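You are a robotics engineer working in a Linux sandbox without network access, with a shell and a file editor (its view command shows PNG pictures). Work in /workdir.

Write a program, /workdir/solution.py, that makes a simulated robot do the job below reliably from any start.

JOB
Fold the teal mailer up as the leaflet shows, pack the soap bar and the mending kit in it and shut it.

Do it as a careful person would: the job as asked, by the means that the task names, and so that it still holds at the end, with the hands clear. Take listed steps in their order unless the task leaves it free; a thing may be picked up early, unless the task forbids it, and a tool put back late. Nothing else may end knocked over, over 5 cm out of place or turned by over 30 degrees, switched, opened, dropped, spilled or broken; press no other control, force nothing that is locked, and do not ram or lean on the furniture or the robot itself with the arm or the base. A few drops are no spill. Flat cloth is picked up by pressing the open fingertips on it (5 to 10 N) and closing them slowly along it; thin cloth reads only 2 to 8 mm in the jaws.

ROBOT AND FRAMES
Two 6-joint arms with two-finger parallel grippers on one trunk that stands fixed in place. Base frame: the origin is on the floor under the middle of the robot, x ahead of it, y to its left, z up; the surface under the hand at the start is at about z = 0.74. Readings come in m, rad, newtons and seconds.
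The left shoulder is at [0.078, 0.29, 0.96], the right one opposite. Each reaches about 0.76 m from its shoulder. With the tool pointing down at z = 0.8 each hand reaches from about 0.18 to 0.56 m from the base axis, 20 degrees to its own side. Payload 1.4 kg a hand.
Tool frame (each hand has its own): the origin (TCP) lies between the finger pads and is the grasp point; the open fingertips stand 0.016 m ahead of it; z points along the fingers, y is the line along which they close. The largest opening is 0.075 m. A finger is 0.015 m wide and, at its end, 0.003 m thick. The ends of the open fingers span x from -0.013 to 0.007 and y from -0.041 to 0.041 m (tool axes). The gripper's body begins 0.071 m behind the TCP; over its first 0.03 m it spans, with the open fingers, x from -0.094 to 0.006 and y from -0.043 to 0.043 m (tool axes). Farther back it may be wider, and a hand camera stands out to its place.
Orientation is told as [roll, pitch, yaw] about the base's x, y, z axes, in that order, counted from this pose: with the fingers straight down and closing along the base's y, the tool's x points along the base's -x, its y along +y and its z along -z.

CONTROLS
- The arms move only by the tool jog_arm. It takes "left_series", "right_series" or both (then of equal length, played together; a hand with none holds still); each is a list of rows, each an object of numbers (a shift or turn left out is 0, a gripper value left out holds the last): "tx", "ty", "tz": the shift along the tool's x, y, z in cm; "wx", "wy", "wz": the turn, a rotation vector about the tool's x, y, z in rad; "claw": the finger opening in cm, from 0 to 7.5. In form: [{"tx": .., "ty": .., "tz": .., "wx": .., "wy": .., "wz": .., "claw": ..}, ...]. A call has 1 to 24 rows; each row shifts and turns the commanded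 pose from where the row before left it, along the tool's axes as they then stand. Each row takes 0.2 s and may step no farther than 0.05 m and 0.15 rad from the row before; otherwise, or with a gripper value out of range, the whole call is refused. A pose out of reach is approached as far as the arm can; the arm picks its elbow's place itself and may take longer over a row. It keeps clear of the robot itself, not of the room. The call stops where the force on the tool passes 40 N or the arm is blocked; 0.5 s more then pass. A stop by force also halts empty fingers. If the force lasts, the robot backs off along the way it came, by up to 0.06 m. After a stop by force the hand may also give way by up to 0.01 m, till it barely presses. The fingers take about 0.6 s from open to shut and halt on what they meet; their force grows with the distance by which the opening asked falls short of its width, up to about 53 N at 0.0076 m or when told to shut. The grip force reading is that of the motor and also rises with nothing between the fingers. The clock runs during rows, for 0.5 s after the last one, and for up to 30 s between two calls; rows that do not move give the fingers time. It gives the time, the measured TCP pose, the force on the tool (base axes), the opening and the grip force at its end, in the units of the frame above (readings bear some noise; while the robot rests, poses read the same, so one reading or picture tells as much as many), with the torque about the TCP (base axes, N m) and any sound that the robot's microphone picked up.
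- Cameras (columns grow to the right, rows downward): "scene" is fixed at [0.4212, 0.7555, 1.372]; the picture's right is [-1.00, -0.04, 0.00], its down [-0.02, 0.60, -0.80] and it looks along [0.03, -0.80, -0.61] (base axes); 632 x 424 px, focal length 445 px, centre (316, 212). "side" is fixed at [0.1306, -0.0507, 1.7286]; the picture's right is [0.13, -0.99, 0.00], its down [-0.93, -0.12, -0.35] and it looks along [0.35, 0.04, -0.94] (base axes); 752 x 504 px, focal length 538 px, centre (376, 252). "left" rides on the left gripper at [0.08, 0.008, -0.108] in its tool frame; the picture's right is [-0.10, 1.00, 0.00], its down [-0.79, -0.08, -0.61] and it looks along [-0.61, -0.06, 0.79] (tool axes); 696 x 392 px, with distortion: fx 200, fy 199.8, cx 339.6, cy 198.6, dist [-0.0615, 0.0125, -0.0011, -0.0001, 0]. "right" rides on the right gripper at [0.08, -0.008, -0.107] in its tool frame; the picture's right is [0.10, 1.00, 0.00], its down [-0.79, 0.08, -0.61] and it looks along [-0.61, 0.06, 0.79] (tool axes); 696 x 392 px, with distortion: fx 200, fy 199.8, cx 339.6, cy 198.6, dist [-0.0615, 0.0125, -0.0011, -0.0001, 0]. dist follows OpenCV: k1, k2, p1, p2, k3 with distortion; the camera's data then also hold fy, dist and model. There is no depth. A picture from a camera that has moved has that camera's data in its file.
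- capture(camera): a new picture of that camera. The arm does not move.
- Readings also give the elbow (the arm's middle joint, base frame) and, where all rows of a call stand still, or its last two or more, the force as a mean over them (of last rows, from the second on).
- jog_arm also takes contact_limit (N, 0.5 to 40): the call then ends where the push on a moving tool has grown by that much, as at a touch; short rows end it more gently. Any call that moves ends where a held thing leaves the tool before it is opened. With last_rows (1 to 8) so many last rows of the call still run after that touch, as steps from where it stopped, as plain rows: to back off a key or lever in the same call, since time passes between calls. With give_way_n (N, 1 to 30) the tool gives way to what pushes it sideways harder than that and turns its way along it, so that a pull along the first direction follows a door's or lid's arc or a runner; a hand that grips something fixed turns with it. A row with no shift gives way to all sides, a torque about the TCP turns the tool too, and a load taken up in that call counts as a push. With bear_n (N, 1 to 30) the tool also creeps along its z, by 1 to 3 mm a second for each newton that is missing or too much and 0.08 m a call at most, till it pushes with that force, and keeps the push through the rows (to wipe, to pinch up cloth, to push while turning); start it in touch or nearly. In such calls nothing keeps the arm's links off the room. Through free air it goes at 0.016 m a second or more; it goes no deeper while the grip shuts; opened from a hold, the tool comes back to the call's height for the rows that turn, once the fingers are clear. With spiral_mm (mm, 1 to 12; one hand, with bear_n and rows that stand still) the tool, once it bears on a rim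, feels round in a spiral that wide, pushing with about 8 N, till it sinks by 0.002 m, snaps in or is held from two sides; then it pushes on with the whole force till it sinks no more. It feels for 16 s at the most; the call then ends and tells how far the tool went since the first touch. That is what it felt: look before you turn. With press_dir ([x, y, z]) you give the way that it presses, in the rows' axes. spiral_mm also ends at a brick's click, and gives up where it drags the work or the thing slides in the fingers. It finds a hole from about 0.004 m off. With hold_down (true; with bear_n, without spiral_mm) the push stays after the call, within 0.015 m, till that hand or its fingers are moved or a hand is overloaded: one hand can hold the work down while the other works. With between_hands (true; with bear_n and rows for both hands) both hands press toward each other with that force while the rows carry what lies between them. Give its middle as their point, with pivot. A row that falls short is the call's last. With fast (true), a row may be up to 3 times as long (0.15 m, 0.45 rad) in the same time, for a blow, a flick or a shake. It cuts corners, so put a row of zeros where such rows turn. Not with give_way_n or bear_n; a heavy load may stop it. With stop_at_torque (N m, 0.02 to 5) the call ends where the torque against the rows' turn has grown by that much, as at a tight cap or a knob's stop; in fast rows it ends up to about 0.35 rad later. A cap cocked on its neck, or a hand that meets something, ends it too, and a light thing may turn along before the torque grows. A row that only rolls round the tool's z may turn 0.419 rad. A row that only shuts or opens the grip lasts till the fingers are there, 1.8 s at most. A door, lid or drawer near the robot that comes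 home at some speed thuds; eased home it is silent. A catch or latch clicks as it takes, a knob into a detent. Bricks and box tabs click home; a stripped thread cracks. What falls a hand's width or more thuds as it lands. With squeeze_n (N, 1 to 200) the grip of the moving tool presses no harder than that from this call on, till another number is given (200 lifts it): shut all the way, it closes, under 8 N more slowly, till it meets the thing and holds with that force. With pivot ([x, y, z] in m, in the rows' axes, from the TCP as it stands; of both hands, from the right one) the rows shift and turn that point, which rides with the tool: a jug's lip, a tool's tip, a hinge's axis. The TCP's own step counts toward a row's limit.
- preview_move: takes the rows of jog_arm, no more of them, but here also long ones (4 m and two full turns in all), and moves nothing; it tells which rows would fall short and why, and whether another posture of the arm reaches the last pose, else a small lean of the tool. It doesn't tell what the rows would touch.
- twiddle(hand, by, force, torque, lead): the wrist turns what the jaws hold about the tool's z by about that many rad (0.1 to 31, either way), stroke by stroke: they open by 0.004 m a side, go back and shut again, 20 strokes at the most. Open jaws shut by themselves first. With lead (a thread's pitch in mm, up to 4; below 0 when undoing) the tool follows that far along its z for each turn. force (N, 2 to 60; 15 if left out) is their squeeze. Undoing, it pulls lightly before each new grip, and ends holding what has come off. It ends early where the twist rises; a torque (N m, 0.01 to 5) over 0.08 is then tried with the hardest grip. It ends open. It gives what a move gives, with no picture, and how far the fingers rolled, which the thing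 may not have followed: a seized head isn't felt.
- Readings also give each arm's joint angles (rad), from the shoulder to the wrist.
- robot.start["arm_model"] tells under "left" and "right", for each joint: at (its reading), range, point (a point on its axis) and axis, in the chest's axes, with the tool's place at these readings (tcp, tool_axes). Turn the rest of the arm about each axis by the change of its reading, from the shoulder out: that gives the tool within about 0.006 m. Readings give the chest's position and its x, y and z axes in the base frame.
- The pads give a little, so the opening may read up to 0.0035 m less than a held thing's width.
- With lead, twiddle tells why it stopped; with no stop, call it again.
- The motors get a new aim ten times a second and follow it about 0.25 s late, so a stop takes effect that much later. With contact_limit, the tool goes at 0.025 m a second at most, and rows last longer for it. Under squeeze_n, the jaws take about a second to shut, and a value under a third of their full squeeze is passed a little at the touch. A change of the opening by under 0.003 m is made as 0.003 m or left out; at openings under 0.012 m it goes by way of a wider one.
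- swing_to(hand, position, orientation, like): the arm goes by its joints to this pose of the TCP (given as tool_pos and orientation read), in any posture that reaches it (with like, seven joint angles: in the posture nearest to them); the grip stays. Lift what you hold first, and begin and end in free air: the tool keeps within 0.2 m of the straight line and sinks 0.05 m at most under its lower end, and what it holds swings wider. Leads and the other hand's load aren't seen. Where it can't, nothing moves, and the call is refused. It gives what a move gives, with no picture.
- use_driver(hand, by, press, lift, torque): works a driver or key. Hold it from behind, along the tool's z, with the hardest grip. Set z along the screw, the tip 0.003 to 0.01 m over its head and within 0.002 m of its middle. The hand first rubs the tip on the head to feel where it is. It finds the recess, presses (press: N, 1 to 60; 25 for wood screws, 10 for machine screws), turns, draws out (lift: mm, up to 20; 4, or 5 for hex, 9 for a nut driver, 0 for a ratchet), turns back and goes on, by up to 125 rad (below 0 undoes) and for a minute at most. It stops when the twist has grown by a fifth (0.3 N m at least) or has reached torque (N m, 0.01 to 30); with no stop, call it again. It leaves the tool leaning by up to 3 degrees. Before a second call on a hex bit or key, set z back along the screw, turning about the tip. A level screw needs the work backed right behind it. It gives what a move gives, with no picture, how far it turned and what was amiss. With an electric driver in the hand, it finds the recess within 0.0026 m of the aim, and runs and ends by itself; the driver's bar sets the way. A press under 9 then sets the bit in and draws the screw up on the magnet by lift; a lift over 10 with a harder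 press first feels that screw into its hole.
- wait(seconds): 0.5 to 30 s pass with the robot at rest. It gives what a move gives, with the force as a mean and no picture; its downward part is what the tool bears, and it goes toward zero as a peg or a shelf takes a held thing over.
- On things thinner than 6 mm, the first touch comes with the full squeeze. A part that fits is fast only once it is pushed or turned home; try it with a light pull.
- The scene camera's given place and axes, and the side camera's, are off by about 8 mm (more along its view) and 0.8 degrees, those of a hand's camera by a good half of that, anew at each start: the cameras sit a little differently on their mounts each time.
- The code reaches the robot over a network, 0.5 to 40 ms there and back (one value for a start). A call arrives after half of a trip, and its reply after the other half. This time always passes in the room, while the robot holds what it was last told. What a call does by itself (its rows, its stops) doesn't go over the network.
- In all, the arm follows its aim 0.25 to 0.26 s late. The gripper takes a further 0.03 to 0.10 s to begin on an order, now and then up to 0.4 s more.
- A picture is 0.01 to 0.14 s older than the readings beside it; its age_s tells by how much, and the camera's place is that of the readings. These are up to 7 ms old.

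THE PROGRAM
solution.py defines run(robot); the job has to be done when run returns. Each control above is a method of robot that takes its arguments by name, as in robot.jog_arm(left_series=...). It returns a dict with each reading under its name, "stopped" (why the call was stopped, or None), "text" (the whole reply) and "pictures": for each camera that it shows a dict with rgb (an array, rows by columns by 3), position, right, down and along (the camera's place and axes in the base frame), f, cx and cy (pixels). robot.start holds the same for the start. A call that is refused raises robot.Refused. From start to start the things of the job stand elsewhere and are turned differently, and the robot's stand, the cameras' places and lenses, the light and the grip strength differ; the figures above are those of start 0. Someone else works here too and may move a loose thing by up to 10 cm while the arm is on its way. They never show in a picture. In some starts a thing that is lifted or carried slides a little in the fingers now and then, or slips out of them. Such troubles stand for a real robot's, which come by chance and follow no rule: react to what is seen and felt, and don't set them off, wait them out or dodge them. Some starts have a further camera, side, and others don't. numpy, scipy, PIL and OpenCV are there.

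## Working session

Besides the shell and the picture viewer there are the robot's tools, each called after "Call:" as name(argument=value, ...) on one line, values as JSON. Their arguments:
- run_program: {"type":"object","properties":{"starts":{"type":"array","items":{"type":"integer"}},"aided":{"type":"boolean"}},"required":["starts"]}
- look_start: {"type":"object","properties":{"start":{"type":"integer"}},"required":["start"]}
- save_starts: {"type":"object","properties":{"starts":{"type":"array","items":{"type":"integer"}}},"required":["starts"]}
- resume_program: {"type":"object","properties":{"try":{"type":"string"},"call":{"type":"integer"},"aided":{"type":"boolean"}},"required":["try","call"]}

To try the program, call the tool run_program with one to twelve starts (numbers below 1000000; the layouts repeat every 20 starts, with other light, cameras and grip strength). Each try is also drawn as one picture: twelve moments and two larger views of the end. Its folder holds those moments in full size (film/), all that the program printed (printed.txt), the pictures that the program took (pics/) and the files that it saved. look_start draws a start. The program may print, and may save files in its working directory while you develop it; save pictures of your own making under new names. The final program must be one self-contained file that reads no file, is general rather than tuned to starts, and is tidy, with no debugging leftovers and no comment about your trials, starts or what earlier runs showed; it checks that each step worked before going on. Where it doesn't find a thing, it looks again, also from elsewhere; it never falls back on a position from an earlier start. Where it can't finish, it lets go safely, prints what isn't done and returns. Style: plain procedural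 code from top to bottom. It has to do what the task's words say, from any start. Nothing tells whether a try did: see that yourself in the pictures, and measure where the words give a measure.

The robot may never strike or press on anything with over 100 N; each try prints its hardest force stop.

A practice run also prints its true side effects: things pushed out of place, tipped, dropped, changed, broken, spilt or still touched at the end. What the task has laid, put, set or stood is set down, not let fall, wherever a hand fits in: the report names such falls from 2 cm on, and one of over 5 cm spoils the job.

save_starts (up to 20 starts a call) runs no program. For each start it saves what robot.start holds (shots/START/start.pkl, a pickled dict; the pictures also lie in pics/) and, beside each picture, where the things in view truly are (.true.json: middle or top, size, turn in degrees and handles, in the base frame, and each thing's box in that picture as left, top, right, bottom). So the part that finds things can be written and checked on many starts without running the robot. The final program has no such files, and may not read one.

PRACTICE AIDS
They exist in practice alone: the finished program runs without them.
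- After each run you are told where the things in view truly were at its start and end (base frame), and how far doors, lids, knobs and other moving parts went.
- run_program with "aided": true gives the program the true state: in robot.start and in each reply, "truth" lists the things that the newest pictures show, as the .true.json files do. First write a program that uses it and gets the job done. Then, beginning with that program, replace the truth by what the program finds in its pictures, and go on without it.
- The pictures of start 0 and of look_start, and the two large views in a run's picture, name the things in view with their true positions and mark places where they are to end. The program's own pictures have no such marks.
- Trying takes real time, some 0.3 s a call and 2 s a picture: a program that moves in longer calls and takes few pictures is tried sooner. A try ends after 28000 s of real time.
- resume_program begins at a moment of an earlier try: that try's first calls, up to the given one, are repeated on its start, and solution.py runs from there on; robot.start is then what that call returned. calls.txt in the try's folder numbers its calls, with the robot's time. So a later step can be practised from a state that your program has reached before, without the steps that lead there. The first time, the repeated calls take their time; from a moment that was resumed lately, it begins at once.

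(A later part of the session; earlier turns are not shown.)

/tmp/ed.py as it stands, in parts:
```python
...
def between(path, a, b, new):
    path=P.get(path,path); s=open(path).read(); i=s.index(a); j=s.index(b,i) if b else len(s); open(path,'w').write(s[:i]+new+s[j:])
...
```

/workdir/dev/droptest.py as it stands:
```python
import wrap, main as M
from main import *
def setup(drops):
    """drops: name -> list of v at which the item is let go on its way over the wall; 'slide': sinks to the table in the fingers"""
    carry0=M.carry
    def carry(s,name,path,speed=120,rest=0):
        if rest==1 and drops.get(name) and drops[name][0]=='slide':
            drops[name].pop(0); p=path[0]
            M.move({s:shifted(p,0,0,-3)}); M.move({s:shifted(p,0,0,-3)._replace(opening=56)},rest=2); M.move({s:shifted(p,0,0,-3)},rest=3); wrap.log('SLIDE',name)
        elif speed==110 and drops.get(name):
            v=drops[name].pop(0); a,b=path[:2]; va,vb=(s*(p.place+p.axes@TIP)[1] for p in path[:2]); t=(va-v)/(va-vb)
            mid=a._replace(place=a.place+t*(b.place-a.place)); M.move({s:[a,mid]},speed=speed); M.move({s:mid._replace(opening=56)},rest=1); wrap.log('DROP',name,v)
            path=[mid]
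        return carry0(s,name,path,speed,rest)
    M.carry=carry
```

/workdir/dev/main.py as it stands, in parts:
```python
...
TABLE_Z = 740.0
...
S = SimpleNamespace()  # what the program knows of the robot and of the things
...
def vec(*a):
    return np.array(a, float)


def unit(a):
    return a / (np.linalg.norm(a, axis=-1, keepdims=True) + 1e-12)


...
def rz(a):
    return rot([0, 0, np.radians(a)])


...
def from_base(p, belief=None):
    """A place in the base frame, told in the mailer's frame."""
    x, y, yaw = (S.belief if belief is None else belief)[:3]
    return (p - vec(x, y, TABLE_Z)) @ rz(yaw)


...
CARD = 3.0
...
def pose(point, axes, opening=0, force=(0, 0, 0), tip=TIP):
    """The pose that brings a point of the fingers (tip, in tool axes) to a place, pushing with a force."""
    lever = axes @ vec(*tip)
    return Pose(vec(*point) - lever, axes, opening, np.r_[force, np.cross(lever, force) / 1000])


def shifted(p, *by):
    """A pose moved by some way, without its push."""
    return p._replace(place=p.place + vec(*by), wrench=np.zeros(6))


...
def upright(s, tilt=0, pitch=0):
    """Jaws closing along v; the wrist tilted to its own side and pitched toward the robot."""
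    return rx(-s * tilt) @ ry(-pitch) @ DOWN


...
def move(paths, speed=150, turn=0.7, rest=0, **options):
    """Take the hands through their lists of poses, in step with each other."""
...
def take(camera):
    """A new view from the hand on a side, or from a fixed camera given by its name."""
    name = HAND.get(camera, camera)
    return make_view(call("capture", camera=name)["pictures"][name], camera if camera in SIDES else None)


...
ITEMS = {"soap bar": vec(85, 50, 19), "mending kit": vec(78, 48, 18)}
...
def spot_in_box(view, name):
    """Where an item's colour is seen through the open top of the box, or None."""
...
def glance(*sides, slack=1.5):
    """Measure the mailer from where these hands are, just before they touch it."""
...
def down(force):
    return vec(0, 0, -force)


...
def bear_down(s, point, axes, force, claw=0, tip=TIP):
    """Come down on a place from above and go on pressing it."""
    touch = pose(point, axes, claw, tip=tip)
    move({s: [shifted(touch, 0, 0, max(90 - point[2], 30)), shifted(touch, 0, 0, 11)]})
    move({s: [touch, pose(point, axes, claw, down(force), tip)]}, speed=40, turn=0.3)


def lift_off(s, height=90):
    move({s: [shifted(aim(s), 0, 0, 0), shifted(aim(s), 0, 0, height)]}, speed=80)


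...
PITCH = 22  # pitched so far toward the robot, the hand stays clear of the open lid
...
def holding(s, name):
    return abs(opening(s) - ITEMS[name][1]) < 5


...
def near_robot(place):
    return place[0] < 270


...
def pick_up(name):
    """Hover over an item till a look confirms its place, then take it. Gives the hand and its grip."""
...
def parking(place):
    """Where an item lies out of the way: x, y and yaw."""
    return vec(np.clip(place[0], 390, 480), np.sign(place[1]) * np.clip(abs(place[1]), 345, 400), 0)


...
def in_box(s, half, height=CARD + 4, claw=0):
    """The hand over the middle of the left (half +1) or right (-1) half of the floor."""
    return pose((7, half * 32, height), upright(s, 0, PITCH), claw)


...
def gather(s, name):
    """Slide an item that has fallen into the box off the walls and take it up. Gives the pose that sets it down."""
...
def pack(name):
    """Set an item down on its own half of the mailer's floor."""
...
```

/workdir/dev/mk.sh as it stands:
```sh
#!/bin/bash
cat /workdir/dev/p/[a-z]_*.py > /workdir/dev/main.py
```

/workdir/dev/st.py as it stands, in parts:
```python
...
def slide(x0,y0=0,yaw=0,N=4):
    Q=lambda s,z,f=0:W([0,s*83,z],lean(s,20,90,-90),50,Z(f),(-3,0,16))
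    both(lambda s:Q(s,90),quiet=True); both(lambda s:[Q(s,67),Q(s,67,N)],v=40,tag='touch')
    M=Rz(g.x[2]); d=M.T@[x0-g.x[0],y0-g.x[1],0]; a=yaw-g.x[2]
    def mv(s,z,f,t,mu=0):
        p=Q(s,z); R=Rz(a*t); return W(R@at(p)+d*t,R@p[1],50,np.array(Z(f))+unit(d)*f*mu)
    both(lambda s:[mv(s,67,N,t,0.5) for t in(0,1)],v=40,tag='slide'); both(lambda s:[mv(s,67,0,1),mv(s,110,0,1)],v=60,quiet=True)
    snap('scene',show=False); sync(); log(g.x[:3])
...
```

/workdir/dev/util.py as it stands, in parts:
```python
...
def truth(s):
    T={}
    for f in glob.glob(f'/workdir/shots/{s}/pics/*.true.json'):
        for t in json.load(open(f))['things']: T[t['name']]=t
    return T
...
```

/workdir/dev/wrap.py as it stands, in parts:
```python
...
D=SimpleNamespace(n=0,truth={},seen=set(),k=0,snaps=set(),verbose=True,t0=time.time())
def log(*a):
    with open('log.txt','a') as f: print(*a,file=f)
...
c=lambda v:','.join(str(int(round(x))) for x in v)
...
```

View /workdir/v/t.png

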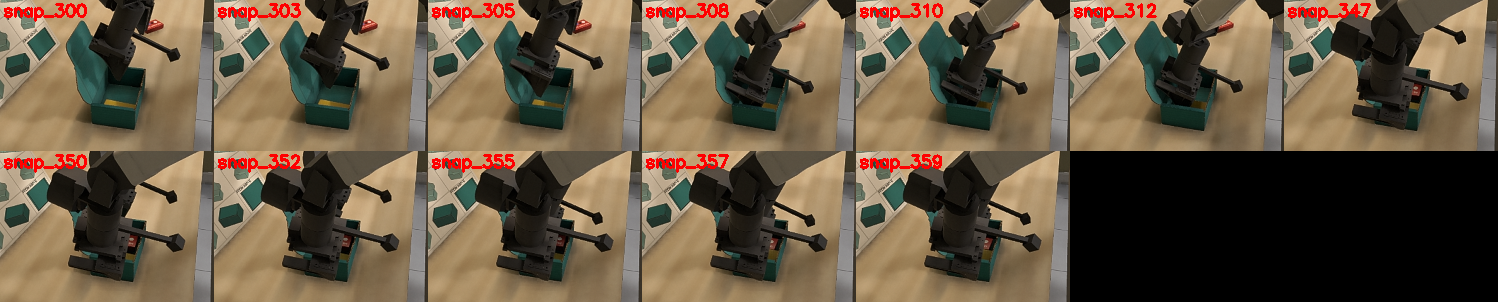

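```bash
cd /workdir/dev; python an_move.py 106 2>&1 | tail -30; cat an_move.py; cat wrap.py
```

```text
106_start22 283 soap [374, 346, 749, 1]->[387, 203, 764, 1]; 298 soap [387, 203, 764, 1]->[396, 42, 752, -4]; 330 mend [381, -439, 749, 48]->[392, -188, 760, 0]; 345 mend [392, -188, 760, 0]->[400, -38, 752, -1]; 368 soap [391, 40, 752, -5]->[394, 33, 752, 2]; 368 mend [400, -37, 752, 0]->[406, -42, 752, -2]
import pickle,glob,sys,numpy as np,main
for d in sorted(glob.glob('../runs/'+sys.argv[1]+'*')):
    last={}; o=[]
    for f in sorted(glob.glob(d+'/look_*.pkl')):
        x=pickle.load(open(f,'rb'))
        for k in ('soap bar','mending kit'):
            t=x['truth'].get(k)
            if t:
                p=np.r_[np.array(t['centre'])*1000,t['yaw']]
                if k in last and np.linalg.norm(p[:2]-last[k][:2])>6: o.append(f"{f.split('_')[-2]} {k[:4]} {last[k].round().astype(int).tolist()}->{p.round().astype(int).tolist()}")
                last[k]=p
    print(d[8:],'; '.join(o))
"""development wrapper: logs estimates against the truth, saves views and states"""
import sys, os, pickle, time, inspect, copy, traceback, numpy as np, cv2
import main as M
from main import *
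np.set_printoptions(suppress=True,precision=1,linewidth=220)
D=SimpleNamespace(n=0,truth={},seen=set(),k=0,snaps=set(),verbose=True,t0=time.time())
def log(*a):
    with open('log.txt','a') as f: print(*a,file=f)
SHORT={'front':'F','back':'B','lid':'lid','tuck':'tuck'}; TRUE={'front':'front wall','back':'back wall','lid':'lid','tuck':'tuck flap'}
for s,w in((1,'left'),(-1,'right')):
    for k,a,b in(('outer','o','outer wall'),('top','t','wall top'),('inner','i','inner wall'),('front ear','fe','front ear'),('back ear','be','back ear'),('wing','w','lid wing')):
        SHORT[k,s]=w[0].upper()+a; TRUE[k,s]=w+' '+b
def where(n=1):
    f=sys._getframe(); out=[]
    while f and len(out)<n:
        c=f.f_code
        if c.co_filename.endswith('main.py') and c.co_name not in('move','play','call','<lambda>','take','<genexpr>','accept','fit_views'): out.append(f'{c.co_name}:{f.f_lineno}')
        f=f.f_back
    return '<'.join(out)
c=lambda v:','.join(str(int(round(x))) for x in v)
def true_folds(): return {k:D.truth[t]['now'] for k,t in TRUE.items() if t in D.seen and 'now' in D.truth[t]}
def true_pose():
    t=D.truth.get('teal mailer')
    if t and 'teal mailer' in D.seen: return c([*from_base(vec(*t['centre'])*1000),(t['yaw']+90-S.belief[2]+180)%360-180])+(f" t{t['tilt']}" if t['tilt'] else '')
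    return ''
call0,move0,fit0,accept0,attempt0,spot0=M.call,M.move,M.fit_views,M.accept,M.attempt,M.spot_item
def call(control,**k):
    D.n+=1; r=call0(control,**k); D.seen=set()
    for t in r.get('truth') or []:
        n=t['name'].replace('teal mailer ',''); D.truth[n]=t; D.seen.add(n)
    extra=[l[:130] for l in r['text'].split('\n') if l.startswith(('heard','stopped')) or 'short' in l]
    if extra: log(f'#{D.n} !',where(),*extra)
    return r
def felt(s):
    arm=S.arms[s]; q=read_joints(s); p,a,J=forward(s,q); J=(J[:3]+np.cross(J[3:].T,a@TIP).T)/1000; w=1/(FRICTION_LAG*STIFFNESS)
    return rz(-S.belief[2])@np.linalg.lstsq((J*w).T,(arm.sent-arm.lag-q)*STIFFNESS*w,rcond=None)[0]
def move(paths,**k):
    move0(paths,**k); o=f'#{D.n} {where()}'
    for s in paths:
        p=fingertips(s); a=aim(s); o+=f" {HAND[s][0].upper()}{c(p)} e{c(p-a.place-a.axes@TIP)} F{c(felt(s))}"+(f' o{opening(s):.1f}' if 0.3<opening(s)<74 else '')
    tf=true_folds(); ch={k:v for k,v in tf.items() if abs(v-D.last.get(k,0))>=2}; D.last.update(ch)
    log(o,'|',' '.join(f'{SHORT[k]}={v:.0f}' for k,v in ch.items()),'|',true_pose())
    if where().split(':')[0] in D.snaps: snap()
D.last={}
def snap(cam='scene'):
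    p=M.call('capture',camera=cam)['pictures'][cam]; v=make_view(p); q=project(v,v.given,to_base(vec(30,0,50))); im=p['rgb']
    x=int(np.clip(q[0]-170,0,im.shape[1]-340)); y=int(np.clip(q[1]-130,0,im.shape[0]-240)); cv2.imwrite(f'snap_{D.n:03d}.png',im[y:y+240,x:x+340,::-1])
def state(): return copy.deepcopy({k:(v if k!='reply' else {a:b for a,b in v.items() if a!='pictures'}) for k,v in vars(S).items() if k not in('robot','views')})
def slim(v): return SimpleNamespace(side=v.side,rgb=v.rgb,f=v.f,centre=v.centre,given=v.given,joints=v.joints)
def fit_views(views,start,slack,loose,*a,**k):
    t=time.time(); st=state(); f=fit0(views,start,slack,loose,*a,**k); D.k+=1; tf=true_folds(); old=S.belief; S.belief=f.belief; tp=true_pose(); S.belief=old
    pickle.dump(dict(views=[slim(v) for v in views],state=st,start=start,slack=slack,loose=set(loose),truth={k:D.truth[k] for k in D.seen},tf=tf,folds=f.folds,belief=f.belief,where=where(2)),open(f'look_{D.n:03d}_{D.k:02d}.pkl','wb'))
    show=[k for k in SHORT if k in loose or (k in tf and abs(tf[k]-f.folds[INDEX[k]])>4) or abs(f.folds[INDEX[k]]-S.folds[INDEX[k]])>5]
    log(f'#{D.n} LOOK {where(2)} {f.found.sum()}/{f.expected.sum()} at {c(f.belief[:3])} d{c(f.belief[:3]-start[:3])} err {tp} |',' '.join(f"{SHORT[k]}={f.folds[INDEX[k]]:.0f}"+(f'({tf[k]:.0f})' if k in tf else '') for k in show),f'{time.time()-t:.1f}s' if time.time()-t>2 else '')
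    return f
def spot_item(view,name,*a,**k):
    e,p=spot0(view,name,*a,**k); t=D.truth.get(name); D.k+=1
    if view.side and 'survey' not in where(3): pickle.dump(dict(views=[slim(view)],state=state(),name=name,truth=t),open(f'item_{D.n:03d}_{D.k:02d}.pkl','wb'))
    if ('pick_up' in where() or 'pack' in where() or 'check_grip' in where()) and p is not None: log(f'#{D.n} ITEM {name} {e:.3f} {c(p)}',('err '+c([p[0]-t['centre'][0]*1000,p[1]-t['centre'][1]*1000,(p[2]-t['yaw']+90)%180-90])) if t else '')
    return e,p
def mark(what):
    log(f'== {what} call {D.n} t={S.reply["time"]:.0f} real={time.time()-D.t0:.0f} clicks={S.clicks}'); pickle.dump((state(),D.n,D.last,what),open(f'state_{D.n}.pkl','wb'))
review0=M.review
def review(f):
    t=time.time(); old=f.folds.copy(); review0(f); tf=true_folds()
    log(f'#{D.n} REVIEW {f.found.sum()}/{f.expected.sum()} |',' '.join(f"{SHORT[k]}={f.folds[INDEX[k]]:.0f}"+(f'({tf[k]:.0f})' if k in tf else '') for k in SHORT if abs(old[INDEX[k]]-f.folds[INDEX[k]])>4 or abs(tf.get(k,f.folds[INDEX[k]])-f.folds[INDEX[k]])>6),f'{time.time()-t:.1f}s')
M.review=review
def attempt(what,*a,**k):
    if D.stop and D.stop in what: raise SystemExit
    mark(what); return attempt0(what,*a,**k)
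def pr(*a): log('PRINT',*a); print(*a)
M.call,M.move,M.fit_views,M.attempt,M.spot_item,M.print=call,move,fit_views,attempt,spot_item,pr
def dev(robot,resume=None,stop=None,snaps=(),patch=None):
    """resume: state file glob under runs/"""
    D.stop=stop; D.snaps=set(snaps); D.n=0; D.k=0; D.last={}; D.t0=time.time()
    try:
        if resume:
            import glob
            f=glob.glob('/workdir/runs/'+resume)[0]; d=pickle.load(open(f,'rb'))
            st,D.n,D.last=d[:3] if isinstance(d,tuple) else (d['state'],int(os.path.basename(f).split('_')[1]),{})
            def begin(robot):
                vars(S).update(dict(items={},held=None,locked=set(),lid_down=False)); vars(S).update(st); S.robot=robot; S.views=[]
                if patch: patch()
            M.begin=begin
        M.run(robot); mark('end')
    except SystemExit: mark(stop)
    except Exception: log(traceback.format_exc()); raise
def exp(robot,resume,fn,snaps=()):
    """load a state and run fn instead of the job"""
    run0=M.run
    def r(robot):
        M.begin(robot)
        try: fn()
        except Trouble as w: log('TROUBLE',w)
    M.run=r
    try: dev(robot,resume,snaps=snaps)
    finally: M.run=run0
def pic(cam,tag=''):
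    p=M.call('capture',camera=cam)['pictures'][cam]; cv2.imwrite(f'pic_{D.n:03d}{tag}.png',p['rgb'][:,:,::-1])
```

```bash
cd /workdir/dev; cp main.py v2.py; cat > e1.py <<'EOF'
from ed import *
between('D','def slide_out(s, name, place):','def pick_up(name):','''def slide(s, start, end, axes):
    """Slide an item along with the shut fingertips on its top."""
    bear_down(s, start, axes, 4)
    move({s: pose(end, axes, 0, down(4) + 2 * unit(end - start))}, speed=60)
    lift_off(s, 70)


def slide_out(s, name, place):
    """Slide an item out into the open. Gives its new place."""
    way = 90 * unit(np.r_[parking(place)[:2] - place[:2], 0])
    start, end = (from_base(vec(*place[:2], TABLE_Z + ITEMS[name][2]) + t * way) for t in (0, 1))
    slide(s, start, end, rz(-S.belief[2]) @ (upright(s, 0, -25) if near_robot(place) else upright(s, 25, PITCH)))
    return place + way


''')
between('D','def gather(s, name):','def pack(name):','''def gather(s, name):
    """Slide an item that has fallen into the box off the walls and take it up. Gives the pose that sets it down."""
    top = CARD + ITEMS[name][2]
    for _ in range(3):
        move({s: shifted(in_box(s, s, 110), -7, 0, 0)}, rest=1)
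        seen = spot_in_box(take(s), name)
        if seen is not None:
            slide(s, vec(0, np.clip(seen[1], -60, 60), top), vec(0, s * 29, top), upright(s, 0, PITCH))
        move({s: in_box(s, s, 85, 66)}, rest=2)
        glance(-s, slack=10)
        move({s: in_box(s, s, claw=66)}, speed=40)
        move({s: in_box(s, s)}, rest=3, squeeze_n=30)
        move({s: in_box(s, s, 38)}, speed=40, rest=2)
        if holding(s, name):
            break
    return in_box(s, s)


''')
EOF
cat ed.py; python e1.py; ./mk.sh; sed -n '/^def slide(/,/^def pick_up/p;/^def gather/,/^def pack/p' main.py; cat ../solution.py
```

```text
def sub(path, old, new, count=1):
    path=P.get(path,path); s=open(path).read(); assert s.count(old)>=1, old[:70]; open(path,'w').write(s.replace(old,new,count))
def between(path, a, b, new):
    path=P.get(path,path); s=open(path).read(); i=s.index(a); j=s.index(b,i) if b else len(s); open(path,'w').write(s[:i]+new+s[j:])
P={k:f'/workdir/dev/p/{v}.py' for k,v in dict(A='a_base',B='b_see',C='c_track',D='d_steps',E='e_job').items()}
def slide(s, start, end, axes):
    """Slide an item along with the shut fingertips on its top."""
    bear_down(s, start, axes, 4)
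    move({s: pose(end, axes, 0, down(4) + 2 * unit(end - start))}, speed=60)
    lift_off(s, 70)


def slide_out(s, name, place):
    """Slide an item out into the open. Gives its new place."""
    way = 90 * unit(np.r_[parking(place)[:2] - place[:2], 0])
    start, end = (from_base(vec(*place[:2], TABLE_Z + ITEMS[name][2]) + t * way) for t in (0, 1))
    slide(s, start, end, rz(-S.belief[2]) @ (upright(s, 0, -25) if near_robot(place) else upright(s, 25, PITCH)))
    return place + way


def pick_up(name):
def gather(s, name):
    """Slide an item that has fallen into the box off the walls and take it up. Gives the pose that sets it down."""
    top = CARD + ITEMS[name][2]
    for _ in range(3):
        move({s: shifted(in_box(s, s, 110), -7, 0, 0)}, rest=1)
        seen = spot_in_box(take(s), name)
        if seen is not None:
            slide(s, vec(0, np.clip(seen[1], -60, 60), top), vec(0, s * 29, top), upright(s, 0, PITCH))
        move({s: in_box(s, s, 85, 66)}, rest=2)
        glance(-s, slack=10)
        move({s: in_box(s, s, claw=66)}, speed=40)
        move({s: in_box(s, s)}, rest=3, squeeze_n=30)
        move({s: in_box(s, s, 38)}, speed=40, rest=2)
        if holding(s, name):
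            break
    return in_box(s, s)


def pack(name):
import sys; sys.path.insert(0,'/workdir/dev')
from wrap import dev
import droptest, main as M
def run(robot):
    droptest.setup({'soap bar':[72],'mending kit':[48]})
    dev(robot,resume='099_start22/state_271.pkl',stop='wing',snaps=('gather',),patch=M.survey)
```

```bash
cd /workdir/dev; cat >> wrap.py <<'EOF'
sib0=M.spot_in_box
def spot_in_box(view,name):
    p=sib0(view,name); t=D.truth.get(name); b=D.truth.get('teal mailer')
    rel=c((vec(*t['centre'])-b['centre'])*1000@rz(b['yaw']+90)) if t and b else ''
    log(f'#{D.n} INBOX {name}',None if p is None else c(p),'true',rel); return p
M.spot_in_box=spot_in_box
EOF
sed -i "s/snaps=('gather',)/snaps=()/" ../solution.py
```

```text
(no output)
```

Call:
resume_program(try="runs/099_start22", call=271, aided=true)

```text
start 22: the program ran to its end; ended at 650 s after 102 calls; force stops 0; side effects: care soap was dropped, not set down; care kit was dropped, not set down; soap bar was let fall 8 cm into its place; mending kit was let fall 10 cm into its place; picture: runs/107_start22/film.png
truly, at the start (base frame, m): teal mailer middle [0.393, -0.157, 0.741], turned -78.0 degrees; soap bar middle [0.365, 0.246, 0.749], turned 29.0 degrees; teal mailer inside top [0.397, -0.156, 0.743], turned -78.0 degrees; mending kit middle [0.381, -0.439, 0.749], turned 48.0 degrees; teal mailer left front ear middle [0.288, -0.069, 0.741], turned to -0.0 degrees (shut 90.0, open 0.0); teal mailer left inner wall middle [0.353, 0.028, 0.741], turned to 0.0 degrees (shut 90.0, open 0.0); teal mailer left wall top middle [0.36, -0.006, 0.741], turned to 0.0 degrees (shut 90.0, open 0.0); teal mailer left outer wall middle [0.368, -0.04, 0.741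], turned to -0.0 degrees (shut 90.0, open 0.0); teal mailer right front ear middle [0.334, -0.281, 0.741], turned to -0.0 degrees (shut 90.0, open 0.0); teal mailer left back ear middle [0.452, -0.033, 0.741], turned to 0.0 degrees (shut 90.0, open 0.0); teal mailer front wall middle [0.31, -0.175, 0.741], turned to 0.0 degrees (shut 90.0, open 0.0); teal mailer right outer wall middle [0.418, -0.274, 0.741], turned to -0.0 degrees (shut 90.0, open 0.0); teal mailer right wall top middle [0.426, -0.309, 0.741], turned to 0.0 degrees (shut 90.0, open 0.0); teal mailer right inner wall middle [0.433, -0.342, 0.741], turned to 0.0 degrees (shut 90.0, open 0.0); teal mailer right back ear middle [0.498, -0.246, 0.741], turned to 0.0 degrees (shut 90.0, open 0.0); teal mailer back wall middle [0.477, -0.139, 0.741], turned to -0.0 degrees (shut 90.0, open 0.0)
truly, at the end (base frame, m): teal mailer middle [0.4, 0.014, 0.741], turned -89.0 degrees; soap bar middle [0.393, 0.052, 0.752], turned 1.0 degrees; teal mailer inside top [0.404, 0.015, 0.743], turned -89.0 degrees; mending kit middle [0.404, -0.017, 0.752], turned 0.0 degrees; teal mailer right wall top middle [0.401, -0.071, 0.805], turned to 81.1 degrees (shut 90.0, open 0.0); teal mailer left wall top middle [0.399, 0.1, 0.805], turned to 80.7 degrees (shut 90.0, open 0.0); teal mailer left lid wing middle [0.467, 0.115, 0.856], turned to 15.5 degrees (shut 90.0, open 0.0); teal mailer right lid wing middle [0.476, -0.085, 0.853], turned to -1.1 degrees (shut 90.0, open 0.0); teal mailer left outer wall middle [0.399, 0.103, 0.773], turned to 89.6 degrees (shut 90.0, open 0.0); teal mailer right outer wall middle [0.401, -0.074, 0.773], turned to 89.6 degrees (shut 90.0, open 0.0); teal mailer left inner wall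 middle [0.399, 0.096, 0.775], turned to 98.6 degrees (shut 90.0, open 0.0); teal mailer right inner wall middle [0.401, -0.067, 0.775], turned to 98.2 degrees (shut 90.0, open 0.0); teal mailer lid middle [0.474, 0.016, 0.853], turned to -20.9 degrees (shut 90.0, open 0.0); teal mailer front wall middle [0.346, 0.014, 0.773], turned to 89.5 degrees (shut 90.0, open 0.0); teal mailer tuck flap middle [0.504, 0.016, 0.928], turned to -0.8 degrees (shut 90.0, open 0.0); teal mailer back wall middle [0.454, 0.015, 0.773], turned to 89.4 degrees (shut 90.0, open 0.0)
truly, parts that move: teal mailer left front ear turns from 90 (shut) to 0 (open) degrees: -0 at the start, -0 to 89.5 on the way, 89.5 at the end; teal mailer left inner wall turns from 90 (shut) to 0 (open) degrees: 0 at the start, 0 to 98.8 on the way, 98.6 at the end; teal mailer left wall top turns from 90 (shut) to 0 (open) degrees: 0 at the start, 0 to 80.7 on the way, 80.7 at the end; teal mailer left outer wall turns from 90 (shut) to 0 (open) degrees: -0 at the start, -0 to 89.6 on the way, 89.6 at the end; teal mailer right front ear turns from 90 (shut) to 0 (open) degrees: -0 at the start, -0 to -0 on the way, -0 at the end; teal mailer left back ear turns from 90 (shut) to 0 (open) degrees: 0 at the start, 0 to 89.5 on the way, 89.5 at the end; teal mailer front wall turns from 90 (shut) to 0 (open) degrees: 0 at the start, 0 to 89.5 on the way, 89.5 at the end; teal mailer right outer wall turns from 90 (shut) to 0 (open) degrees: -0 at the start, -0 to 89.6 on the way, 89.6 at the end
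Trouble with packing the soap bar: the soap bar is not in the fingers.
Trouble with packing the mending kit: the mending kit is not in the fingers.
```

```bash
cd /workdir/dev; sed -n '/== packing the soap bar call 298/,$p' ../runs/107_start22/log.txt | grep -v 'back_off\|pick_up\|ITEM\|survey:' | cut -c1-150
```

```text
== packing the soap bar call 298 t=553 real=43 clicks=0
#298 INBOX soap bar 2,26,22 true -2,30,11
#298 INBOX soap bar -1,22,22 true -2,30,11
#299 gather:1447 L-1,31,109 e-1,0,-1 F0,0,0 |  | -4,6,1,1
#300 INBOX soap bar 1,30,22 true -2,30,11
#301 bear_down:880 L0,30,32 e0,1,-1 F0,0,0 |  | -4,6,1,1
#302 bear_down:881 L-1,31,25 e-1,2,3 F1,0,-6 |  | -4,6,1,1
#303 slide:1341 L-2,30,25 e-2,1,3 F1,-2,-6 |  | -4,6,1,1
#304 lift_off:885 L2,29,91 e2,0,-1 F0,0,0 |  | -4,6,1,1
#305 gather:1451 L8,29,87 e1,-3,2 F0,0,-1 o65.9 |  | -4,6,1,1
#306 LOOK glance:818<gather:1452 155/200 at 404,-1,0 d0,1,0 err -4,6,1,1 |  
#307 gather:1453 L9,28,10 e2,-4,3 F0,0,0 o65.7 |  | -5,9,1,-1
#308 gather:1454 L8,31,7 e1,-1,0 F0,0,0 o49.8 |  | -5,7,1,0
#309 gather:1455 L6,32,35 e-1,0,-3 F0,0,1 o49.8 |  | -5,7,1,0
#310 put_down:1379 L4,32,7 e-4,0,0 F1,0,-3 o49.8 |  | -5,7,1,0
#311 put_down:1380 L6,31,7 e-1,-1,0 F0,0,0 o57.8 |  | -5,8,1,-1
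#312 put_down:1382 L6,31,35 e-1,-1,-2 F0,0,1 o57.8 |  | -5,8,1,-1
#313 pack:1474 L-12,32,106 e1,0,-1 F0,0,0 o57.8 |  | -5,8,1,-1
#314 INBOX soap bar 2,32,22 true -8,32,11
#315 pack:1477 L-21,148,136 e1,-3,-1 F0,0,0 o57.8 |  | -5,8,1,-1
== packing the mending kit call 318 t=579 real=86 clicks=0
#318 INBOX mending kit None true -10,-446,8
#318 INBOX mending kit None true -10,-446,8
#325 carry:1324 R-10,-448,20 e0,0,0 F0,0,0 o46.5 |  | -5,5,1,1
#326 carry:1324 R-3,-201,18 e-1,-1,-2 F0,0,1 o46.5 |  | -5,5,1,1
#327 LOOK glance:818<carry_in:1435 206/232 at 404,1,-2 d0,-1,0 err -5,6,1,1 |  
#329 carry_in:1437 R0,-49,103 e-1,-1,-2 F0,0,0 o46.5 |  | -5,6,1,1
#330 ! carry_in:1437 heard: thud
#330 carry_in:1437 R1,-48,104 e-1,0,-1 F0,0,0 o56.6 |  | -5,6,1,1
DROP mending kit 48
#331 carry:1324 R1,-48,104 e0,0,-1 F0,0,0 |  | -5,6,1,1
PRINT Trouble with packing the mending kit: the mending kit is not in the fingers.
#342 REVIEW 375/466 |  1.7s
== packing the mending kit call 342 t=609 real=135 clicks=0
#342 INBOX mending kit 5,-46,21 true 1,-48,11
#342 INBOX mending kit -1,-35,21 true 1,-48,11
#343 gather:1447 R-1,-32,108 e-1,0,-2 F0,0,0 |  | -5,7,1,2
#344 INBOX mending kit 1,-48,21 true 1,-48,11
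#345 bear_down:880 R-2,-46,30 e-2,2,-2 F0,0,0 |  | -5,7,1,2
#346 bear_down:881 R-5,-48,22 e-5,0,1 F1,0,-5 |  | -5,7,1,2
#347 slide:1341 R-4,-35,22 e-4,-6,1 F1,3,-6 |  | -3,18,1,2
#348 lift_off:885 R1,-32,89 e1,-3,-2 F-1,0,0 |  | -3,18,1,2
#349 gather:1451 R7,-31,83 e1,1,-2 F0,0,0 o65.9 |  | -3,18,1,2
#350 LOOK glance:818<gather:1452 170/209 at 405,9,-2 d2,9,0 err -4,9,1,1 |  
#351 gather:1453 R8,-32,22 e1,0,15 F2,2,-6 o65.9 |  | -5,7,1,1
#352 gather:1454 R14,-30,22 e7,2,15 F1,1,-7 |  | -4,8,1,1
#353 gather:1455 R8,-36,36 e1,-4,-2 F0,0,0 |  | -4,8,1,1
#354 gather:1447 R1,-35,109 e1,-3,-1 F0,0,0 |  | -4,8,1,1
#355 INBOX mending kit 1,-37,21 true 5,-39,11
#356 bear_down:880 R-3,-38,29 e-3,-2,-3 F0,0,1 |  | -4,8,1,1
#357 bear_down:881 R-3,-38,22 e-3,-2,1 F1,0,-5 |  | -4,8,1,1
#358 slide:1341 R-4,-36,22 e-4,-7,1 F1,3,-6 |  | -4,8,1,1
#359 lift_off:885 R2,-33,89 e2,-4,-2 F-1,1,0 |  | -4,8,1,1
#360 gather:1451 R10,-29,88 e3,3,3 F0,0,-1 o65.9 |  | -4,8,1,1
#361 LOOK glance:818<gather:1452 165/206 at 406,9,-2 d0,0,0 err -5,8,1,1 |  
#362 gather:1453 R9,-27,11 e2,5,4 F1,0,-2 o65.7 |  | -6,6,1,2
#363 gather:1454 R4,-31,6 e-3,1,-1 F0,0,0 o46.5 |  | -6,7,1,2
#364 gather:1455 R6,-33,35 e-1,-1,-2 F0,0,0 o46.5 |  | -6,7,1,2
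#365 put_down:1379 R3,-33,5 e-4,-1,-2 F0,0,-2 o46.5 |  | -6,7,1,2
#366 put_down:1380 R5,-32,6 e-2,0,-1 F0,0,0 o56.4 |  | -6,5,1,3
#367 put_down:1382 R7,-31,34 e0,1,-3 F0,0,0 o56.4 |  | -6,5,1,3
#368 pack:1474 R-13,-32,104 e1,1,-3 F0,0,1 o56.4 |  | -6,5,1,3
#369 INBOX mending kit 5,-32,21 true 3,-31,11
#370 pack:1477 R-23,-152,136 e0,0,-1 F0,0,0 o56.4 |  | -6,5,1,3
== wing call 373 t=650 real=202 clicks=0
```

```bash
cd /workdir/dev; python an_move.py 103; python an_move.py 104; python an_move.py 105; ls ../runs/103_start22 | grep -v pkl; grep -h 'DROP\|SLIDE\|PRINT\|thud' ../runs/10[345]_start22/log.txt
```

```text
103_start22 297 soap [374, 346, 749, 1]->[374, 123, 749, 2]; 329 soap [374, 123, 749, 2]->[371, 136, 749, 11]; 359 soap [371, 136, 749, 11]->[365, 37, 847, 2]; 371 soap [365, 37, 847, 2]->[386, 36, 752, -1]; 394 mend [381, -439, 749, 48]->[364, -122, 749, -1]; 413 mend [364, -122, 749, -1]->[365, -27, 849, 0]; 425 mend [365, -27, 849, 0]->[387, -29, 752, 0]
104_start22 286 soap [374, 346, 749, 1]->[372, 203, 754, 1]; 299 soap [372, 203, 754, 1]->[394, 37, 752, 0]; 308 mend [381, -439, 749, 48]->[380, -192, 765, 0]; 323 mend [380, -192, 765, 0]->[391, -39, 780, 31]; 330 soap [394, 37, 752, 0]->[370, 24, 752, -4]; 330 mend [391, -39, 780, 31]->[356, -51, 779, 19]; 348 mend [356, -51, 779, 19]->[349, -53, 778, 16]; 372 soap [365, 23, 752, -5]->[351, 21, 752, -6]; 372 mend [349, -53, 778, 16]->[330, -58, 779, 3]; 382 soap [351, 21, 752, -6]->[381, 34, 752, 0]; 382 mend [330, -58, 779, 3]->[369, -47, 779, 9]; 410 soap [381, 34, 752, 0]->[387, 31, 752, 0]; 456 mend [370, -48, 779, 7]->[379, -47, 752, 1]
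105_start22 283 soap [374, 346, 749, 1]->[372, 203, 764, 1]; 298 soap [372, 203, 764, 1]->[372, 81, 816, 1]; 308 soap [372, 81, 816, 1]->[389, 83, 792, -15]; 330 soap [389, 83, 792, -15]->[386, 47, 768, -14]; 395 soap [388, 46, 768, -14]->[382, 40, 768, 1]; 404 mend [381, -439, 749, 48]->[367, -185, 764, -2]; 418 mend [367, -185, 764, -2]->[383, -33, 782, 43]; 428 soap [382, 40, 768, 1]->[363, 15, 768, 5]; 428 mend [383, -33, 782, 43]->[351, -51, 752, -134]; 450 soap [363, 15, 768, 5]->[392, 34, 768, 6]; 450 mend [351, -51, 752, -134]->[381, -32, 752, -134]; 478 soap [392, 34, 768, 6]->[390, 42, 768, 1]; 478 mend [382, -32, 752, -134]->[377, -12, 752, -140]
calls.txt
film
film.png
log.txt
pics
printed.txt
snap_273.png
snap_295.png
snap_305.png
snap_327.png
snap_338.png
snap_348.png
snap_369.png
snap_392.png
snap_402.png
snap_423.png
solution.py
#285 ! pack:1419 heard: thud
DROP soap bar 120
PRINT Trouble with packing the soap bar: the soap bar is not in the fingers.
DROP soap bar 100
PRINT Trouble with packing the soap bar: the soap bar is not in the fingers.
DROP mending kit 95
PRINT Trouble with packing the mending kit: the mending kit is not in the fingers.
SLIDE soap bar
DROP mending kit 76
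PRINT Trouble with packing the mending kit: the mending kit is not in the fingers.
PRINT Trouble with folding the left wing: the mailer is not as it was.
PRINT The mailer is folded, packed and shut.
DROP soap bar 78
PRINT Trouble with packing the soap bar: the soap bar is not in the fingers.
PRINT Trouble with packing the soap bar: the mailer is not as it was.
PRINT Trouble with packing the soap bar: a move was cut short (stopped in row 3 (left hand): the force on the tool passed its limit at 40 N (the readings are from after the stop); the commanded pose is now the measured one).
PRINT Trouble with packing the soap bar: a move was cut short (stopped in row 3 (left hand): the force on the tool passed its limit at 40 N (the readings are from after the stop); the commanded pose is now the measured one).
DROP mending kit 76
PRINT Trouble with packing the mending kit: the mending kit is not in the fingers.
PRINT Trouble with packing the mending kit: the mailer is not as it was.
```

```bash
cd /workdir/dev; python -m pyflakes main.py 2>&1 | head; python - <<'EOF'
import ast,re
src=open('main.py').read(); t=ast.parse(src)
names=[n.name for n in t.body if isinstance(n,(ast.FunctionDef,ast.ClassDef))]+[x.id for n in t.body if isinstance(n,ast.Assign) for tt in n.targets for x in ast.walk(tt) if isinstance(x,ast.Name)]
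print('unused:',[n for n in names if len(re.findall(r'\b'+n+r'\b',src))<2]); print('dups',[n for n in set(names) if names.count(n)>1])
print(max(map(len,src.splitlines())), len(src.splitlines()))
EOF
cp main.py ../solution.py; cp main.py v3.py
```

```text
python3.13: No module named pyflakes
unused: ['run']
dups []
146 1704
```

Call:
run_program(starts=[13000,14007,15009,16011,17014,18016,19018,20019,21002,22003,23008,24001])

```text
start 13000: the program ran to its end; ended at 743 s after 389 calls; force stops 0; side effects: none; picture: runs/108_start13000/film.png
truly, at the start (base frame, m): teal mailer middle [0.369, -0.019, 0.741], turned -100.0 degrees; soap bar middle [0.449, 0.33, 0.749], turned 41.0 degrees; teal mailer inside top [0.373, -0.02, 0.743], turned -100.0 degrees; mending kit middle [0.491, -0.334, 0.749], turned -180.0 degrees; teal mailer left front ear middle [0.306, 0.103, 0.741], turned to -0.0 degrees (shut 90.0, open 0.0); teal mailer left wall top middle [0.397, 0.133, 0.741], turned to 0.0 degrees (shut 90.0, open 0.0); teal mailer left outer wall middle [0.391, 0.099, 0.741], turned to -0.0 degrees (shut 90.0, open 0.0); teal mailer left inner wall middle [0.403, 0.167, 0.741], turned to 0.0 degrees (shut 90.0, open 0.0); teal mailer front wall middle [0.285, -0.004, 0.741], turned to 0.0 degrees (shut 90.0, open 0.0); teal mailer left back ear middle [0.471, 0.073, 0.741], turned to 0.0 degrees (shut 90.0, open 0.0); teal mailer back wall middle [0.453, -0.035, 0.741], turned to -0.0 degrees (shut 90.0, open 0.0); teal mailer right front ear middle [0.266, -0.111, 0.741], turned to -0.0 degrees (shut 90.0, open 0.0); teal mailer left lid wing middle [0.554, 0.049, 0.741], turned to 0.0 degrees (shut 90.0, open 0.0); teal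 mailer right outer wall middle [0.347, -0.137, 0.741], turned to -0.0 degrees (shut 90.0, open 0.0); teal mailer right inner wall middle [0.335, -0.205, 0.741], turned to 0.0 degrees (shut 90.0, open 0.0); teal mailer lid middle [0.536, -0.05, 0.741], turned to -0.0 degrees (shut 90.0, open 0.0)
truly, at the end (base frame, m): teal mailer middle [0.392, 0.0, 0.741], turned -91.0 degrees; soap bar middle [0.401, 0.031, 0.752], turned 0.0 degrees; teal mailer inside top [0.396, 0.0, 0.743], turned -91.0 degrees; mending kit middle [0.397, -0.034, 0.752], turned 179.0 degrees; teal mailer right wall top middle [0.391, -0.085, 0.805], turned to 81.2 degrees (shut 90.0, open 0.0); teal mailer left wall top middle [0.392, 0.085, 0.805], turned to 80.6 degrees (shut 90.0, open 0.0); teal mailer left front ear middle [0.362, 0.085, 0.772], turned to 89.5 degrees (shut 90.0, open 0.0); teal mailer right front ear middle [0.36, -0.085, 0.772], turned to 89.5 degrees (shut 90.0, open 0.0); teal mailer right outer wall middle [0.391, -0.088, 0.773], turned to 89.6 degrees (shut 90.0, open 0.0); teal mailer left outer wall middle [0.392, 0.089, 0.773], turned to 89.6 degrees (shut 90.0, open 0.0); teal mailer right inner wall middle [0.391, -0.081, 0.775], turned to 98.1 degrees (shut 90.0, open 0.0); teal mailer left inner wall middle [0.392, 0.081, 0.775], turned to 98.7 degrees (shut 90.0, open 0.0); teal mailer left lid wing middle [0.394, 0.076, 0.779], turned to 91.8 degrees (shut 90.0, open 0.0); teal mailer right lid wing middle [0.392, -0.073, 0.779], turned to 100.6 degrees (shut 90.0, open 0.0); teal mailer right back ear middle [0.42, -0.085, 0.771], turned to 89.5 degrees (shut 90.0, open 0.0); teal mailer left back ear middle [0.422, 0.085, 0.771], turned to 89.5 degrees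 (shut 90.0, open 0.0)
truly, parts that move: teal mailer left front ear turns from 90 (shut) to 0 (open) degrees: -0 at the start, -78 to 168.8 on the way, 89.5 at the end; teal mailer left wall top turns from 90 (shut) to 0 (open) degrees: 0 at the start, 0 to 94.4 on the way, 80.6 at the end; teal mailer left outer wall turns from 90 (shut) to 0 (open) degrees: -0 at the start, -4.5 to 90.4 on the way, 89.6 at the end; teal mailer left inner wall turns from 90 (shut) to 0 (open) degrees: 0 at the start, 0 to 111.3 on the way, 98.7 at the end; teal mailer front wall turns from 90 (shut) to 0 (open) degrees: 0 at the start, 0 to 161.5 on the way, 89.2 at the end; teal mailer left back ear turns from 90 (shut) to 0 (open) degrees: 0 at the start, -72.3 to 172 on the way, 89.5 at the end; teal mailer back wall turns from 90 (shut) to 0 (open) degrees: -0 at the start, -0.4 to 161 on the way, 91.2 at the end; teal mailer right front ear turns from 90 (shut) to 0 (open) degrees: -0 at the start, -78 to 170.7 on the way, 89.5 at the end
The mailer is folded, packed and shut.

start 14007: the program ran to its end; ended at 782 s after 409 calls; force stops 1, the hardest at 40 N; side effects: none; picture: runs/108_start14007/film.png
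truly, at the start (base frame, m): teal mailer middle [0.306, 0.033, 0.741], turned -80.0 degrees; soap bar middle [0.309, 0.427, 0.749], turned 59.0 degrees; teal mailer inside top [0.31, 0.034, 0.743], turned -80.0 degrees; mending kit middle [0.313, -0.265, 0.749], turned -98.0 degrees; teal mailer left inner wall middle [0.272, 0.219, 0.741], turned to 0.0 degrees (shut 90.0, open 0.0); teal mailer left wall top middle [0.278, 0.186, 0.741], turned to 0.0 degrees (shut 90.0, open 0.0); teal mailer left back ear middle [0.369, 0.156, 0.741], turned to 0.0 degrees (shut 90.0, open 0.0); teal mailer left outer wall middle [0.284, 0.151, 0.741], turned to -0.0 degrees (shut 90.0, open 0.0); teal mailer left lid wing middle [0.455, 0.162, 0.741], turned to 0.0 degrees (shut 90.0, open 0.0); teal mailer right front ear middle [0.243, -0.089, 0.741], turned to -0.0 degrees (shut 90.0, open 0.0); teal mailer right outer wall middle [0.327, -0.085, 0.741], turned to -0.0 degrees (shut 90.0, open 0.0); teal mailer right wall top middle [0.334, -0.119, 0.741], turned to 0.0 degrees (shut 90.0, open 0.0); teal mailer front wall middle [0.222, 0.018, 0.741], turned to 0.0 degrees (shut 90.0, open 0.0); teal mailer left front ear middle [0.203, 0.125, 0.741], turned to -0.0 degrees (shut 90.0, open 0.0); teal mailer right inner wall middle [0.34, -0.153, 0.741], turned to 0.0 degrees (shut 90.0, open 0.0); teal mailer right back ear middle [0.408, -0.058, 0.741], turned to 0.0 degrees (shut 90.0, open 0.0)
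truly, at the end (base frame, m): teal mailer middle [0.39, 0.0, 0.741], turned -90.0 degrees; soap bar middle [0.399, 0.03, 0.752], turned 0.0 degrees; teal mailer inside top [0.394, 0.0, 0.743], turned -90.0 degrees; mending kit middle [0.395, -0.033, 0.752], turned 179.0 degrees; teal mailer left wall top middle [0.39, 0.086, 0.805], turned to 81.3 degrees (shut 90.0, open 0.0); teal mailer right wall top middle [0.389, -0.085, 0.805], turned to 82.0 degrees (shut 90.0, open 0.0); teal mailer left front ear middle [0.36, 0.086, 0.772], turned to 89.5 degrees (shut 90.0, open 0.0); teal mailer left outer wall middle [0.39, 0.089, 0.773], turned to 89.6 degrees (shut 90.0, open 0.0); teal mailer right front ear middle [0.359, -0.085, 0.772], turned to 89.5 degrees (shut 90.0, open 0.0); teal mailer right outer wall middle [0.389, -0.088, 0.773], turned to 89.6 degrees (shut 90.0, open 0.0); teal mailer left inner wall middle [0.39, 0.082, 0.775], turned to 98.0 degrees (shut 90.0, open 0.0); teal mailer left lid wing middle [0.391, 0.077, 0.779], turned to 91.9 degrees (shut 90.0, open 0.0); teal mailer right inner wall middle [0.389, -0.081, 0.774], turned to 97.3 degrees (shut 90.0, open 0.0); teal mailer right lid wing middle [0.391, -0.072, 0.779], turned to 100.6 degrees (shut 90.0, open 0.0); teal mailer left back ear middle [0.42, 0.085, 0.771], turned to 89.5 degrees (shut 90.0, open 0.0); teal mailer right back ear middle [0.419, -0.085, 0.771], turned to 89.5 degrees (shut 90.0, open 0.0)
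truly, parts that move: teal mailer left inner wall turns from 90 (shut) to 0 (open) degrees: 0 at the start, 0 to 110.2 on the way, 98 at the end; teal mailer left wall top turns from 90 (shut) to 0 (open) degrees: 0 at the start, 0 to 98.3 on the way, 81.3 at the end; teal mailer left back ear turns from 90 (shut) to 0 (open) degrees: 0 at the start, -78.6 to 172 on the way, 89.5 at the end; teal mailer left outer wall turns from 90 (shut) to 0 (open) degrees: -0 at the start, -1.1 to 90.4 on the way, 89.6 at the end; teal mailer left lid wing turns from 90 (shut) to 0 (open) degrees: 0 at the start, 0 to 172 on the way, 91.9 at the end; teal mailer right front ear turns from 90 (shut) to 0 (open) degrees: -0 at the start, -78 to 170.8 on the way, 89.5 at the end; teal mailer right outer wall turns from 90 (shut) to 0 (open) degrees: -0 at the start, -0 to 90.4 on the way, 89.6 at the end; teal mailer right wall top turns from 90 (shut) to 0 (open) degrees: 0 at the start, 0 to 98.8 on the way, 82 at the end
The mailer is folded, packed and shut.

start 15009: the program ran to its end; ended at 779 s after 414 calls; force stops 0; side effects: none; picture: runs/108_start15009/film.png
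truly, at the start (base frame, m): teal mailer middle [0.331, 0.098, 0.741], turned -66.0 degrees; soap bar middle [0.403, 0.329, 0.749], turned 101.0 degrees; teal mailer inside top [0.335, 0.099, 0.743], turned -66.0 degrees; mending kit middle [0.395, -0.277, 0.749], turned 111.0 degrees; teal mailer right front ear middle [0.298, -0.036, 0.741], turned to -0.0 degrees (shut 90.0, open 0.0); teal mailer right wall top middle [0.394, -0.044, 0.741], turned to 0.0 degrees (shut 90.0, open 0.0); teal mailer right inner wall middle [0.408, -0.075, 0.741], turned to 0.0 degrees (shut 90.0, open 0.0); teal mailer right outer wall middle [0.38, -0.012, 0.741], turned to -0.0 degrees (shut 90.0, open 0.0); teal mailer front wall middle [0.253, 0.063, 0.741], turned to 0.0 degrees (shut 90.0, open 0.0); teal mailer right back ear middle [0.452, 0.033, 0.741], turned to 0.0 degrees (shut 90.0, open 0.0); teal mailer back wall middle [0.409, 0.132, 0.741], turned to -0.0 degrees (shut 90.0, open 0.0); teal mailer right lid wing middle [0.527, 0.075, 0.741], turned to 0.0 degrees (shut 90.0, open 0.0); teal mailer left front ear middle [0.21, 0.163, 0.741], turned to -0.0 degrees (shut 90.0, open 0.0); teal mailer left outer wall middle [0.282, 0.207, 0.741], turned to -0.0 degrees (shut 90.0, open 0.0); teal mailer lid middle [0.486, 0.167, 0.741], turned to -0.0 degrees (shut 90.0, open 0.0); teal mailer left inner wall middle [0.254, 0.27, 0.741], turned to 0.0 degrees (shut 90.0, open 0.0)
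truly, at the end (base frame, m): teal mailer middle [0.388, 0.009, 0.741], turned -90.0 degrees; soap bar middle [0.398, 0.037, 0.752], turned -180.0 degrees; teal mailer inside top [0.392, 0.009, 0.743], turned -90.0 degrees; mending kit middle [0.394, -0.025, 0.752], turned 180.0 degrees; teal mailer right wall top middle [0.388, -0.077, 0.805], turned to 81.7 degrees (shut 90.0, open 0.0); teal mailer left wall top middle [0.388, 0.094, 0.805], turned to 81.5 degrees (shut 90.0, open 0.0); teal mailer right front ear middle [0.357, -0.076, 0.772], turned to 89.5 degrees (shut 90.0, open 0.0); teal mailer right outer wall middle [0.388, -0.08, 0.773], turned to 89.6 degrees (shut 90.0, open 0.0); teal mailer left front ear middle [0.358, 0.094, 0.772], turned to 89.5 degrees (shut 90.0, open 0.0); teal mailer right inner wall middle [0.388, -0.073, 0.775], turned to 97.6 degrees (shut 90.0, open 0.0); teal mailer right lid wing middle [0.389, -0.067, 0.779], turned to 92.3 degrees (shut 90.0, open 0.0); teal mailer left outer wall middle [0.388, 0.097, 0.773], turned to 89.6 degrees (shut 90.0, open 0.0); teal mailer left inner wall middle [0.388, 0.09, 0.775], turned to 97.8 degrees (shut 90.0, open 0.0); teal mailer left lid wing middle [0.389, 0.085, 0.779], turned to 92.2 degrees (shut 90.0, open 0.0); teal mailer right back ear middle [0.418, -0.077, 0.771], turned to 89.5 degrees (shut 90.0, open 0.0); teal mailer left back ear middle [0.418, 0.094, 0.771], turned to 89.5 degrees (shut 90.0, open 0.0)
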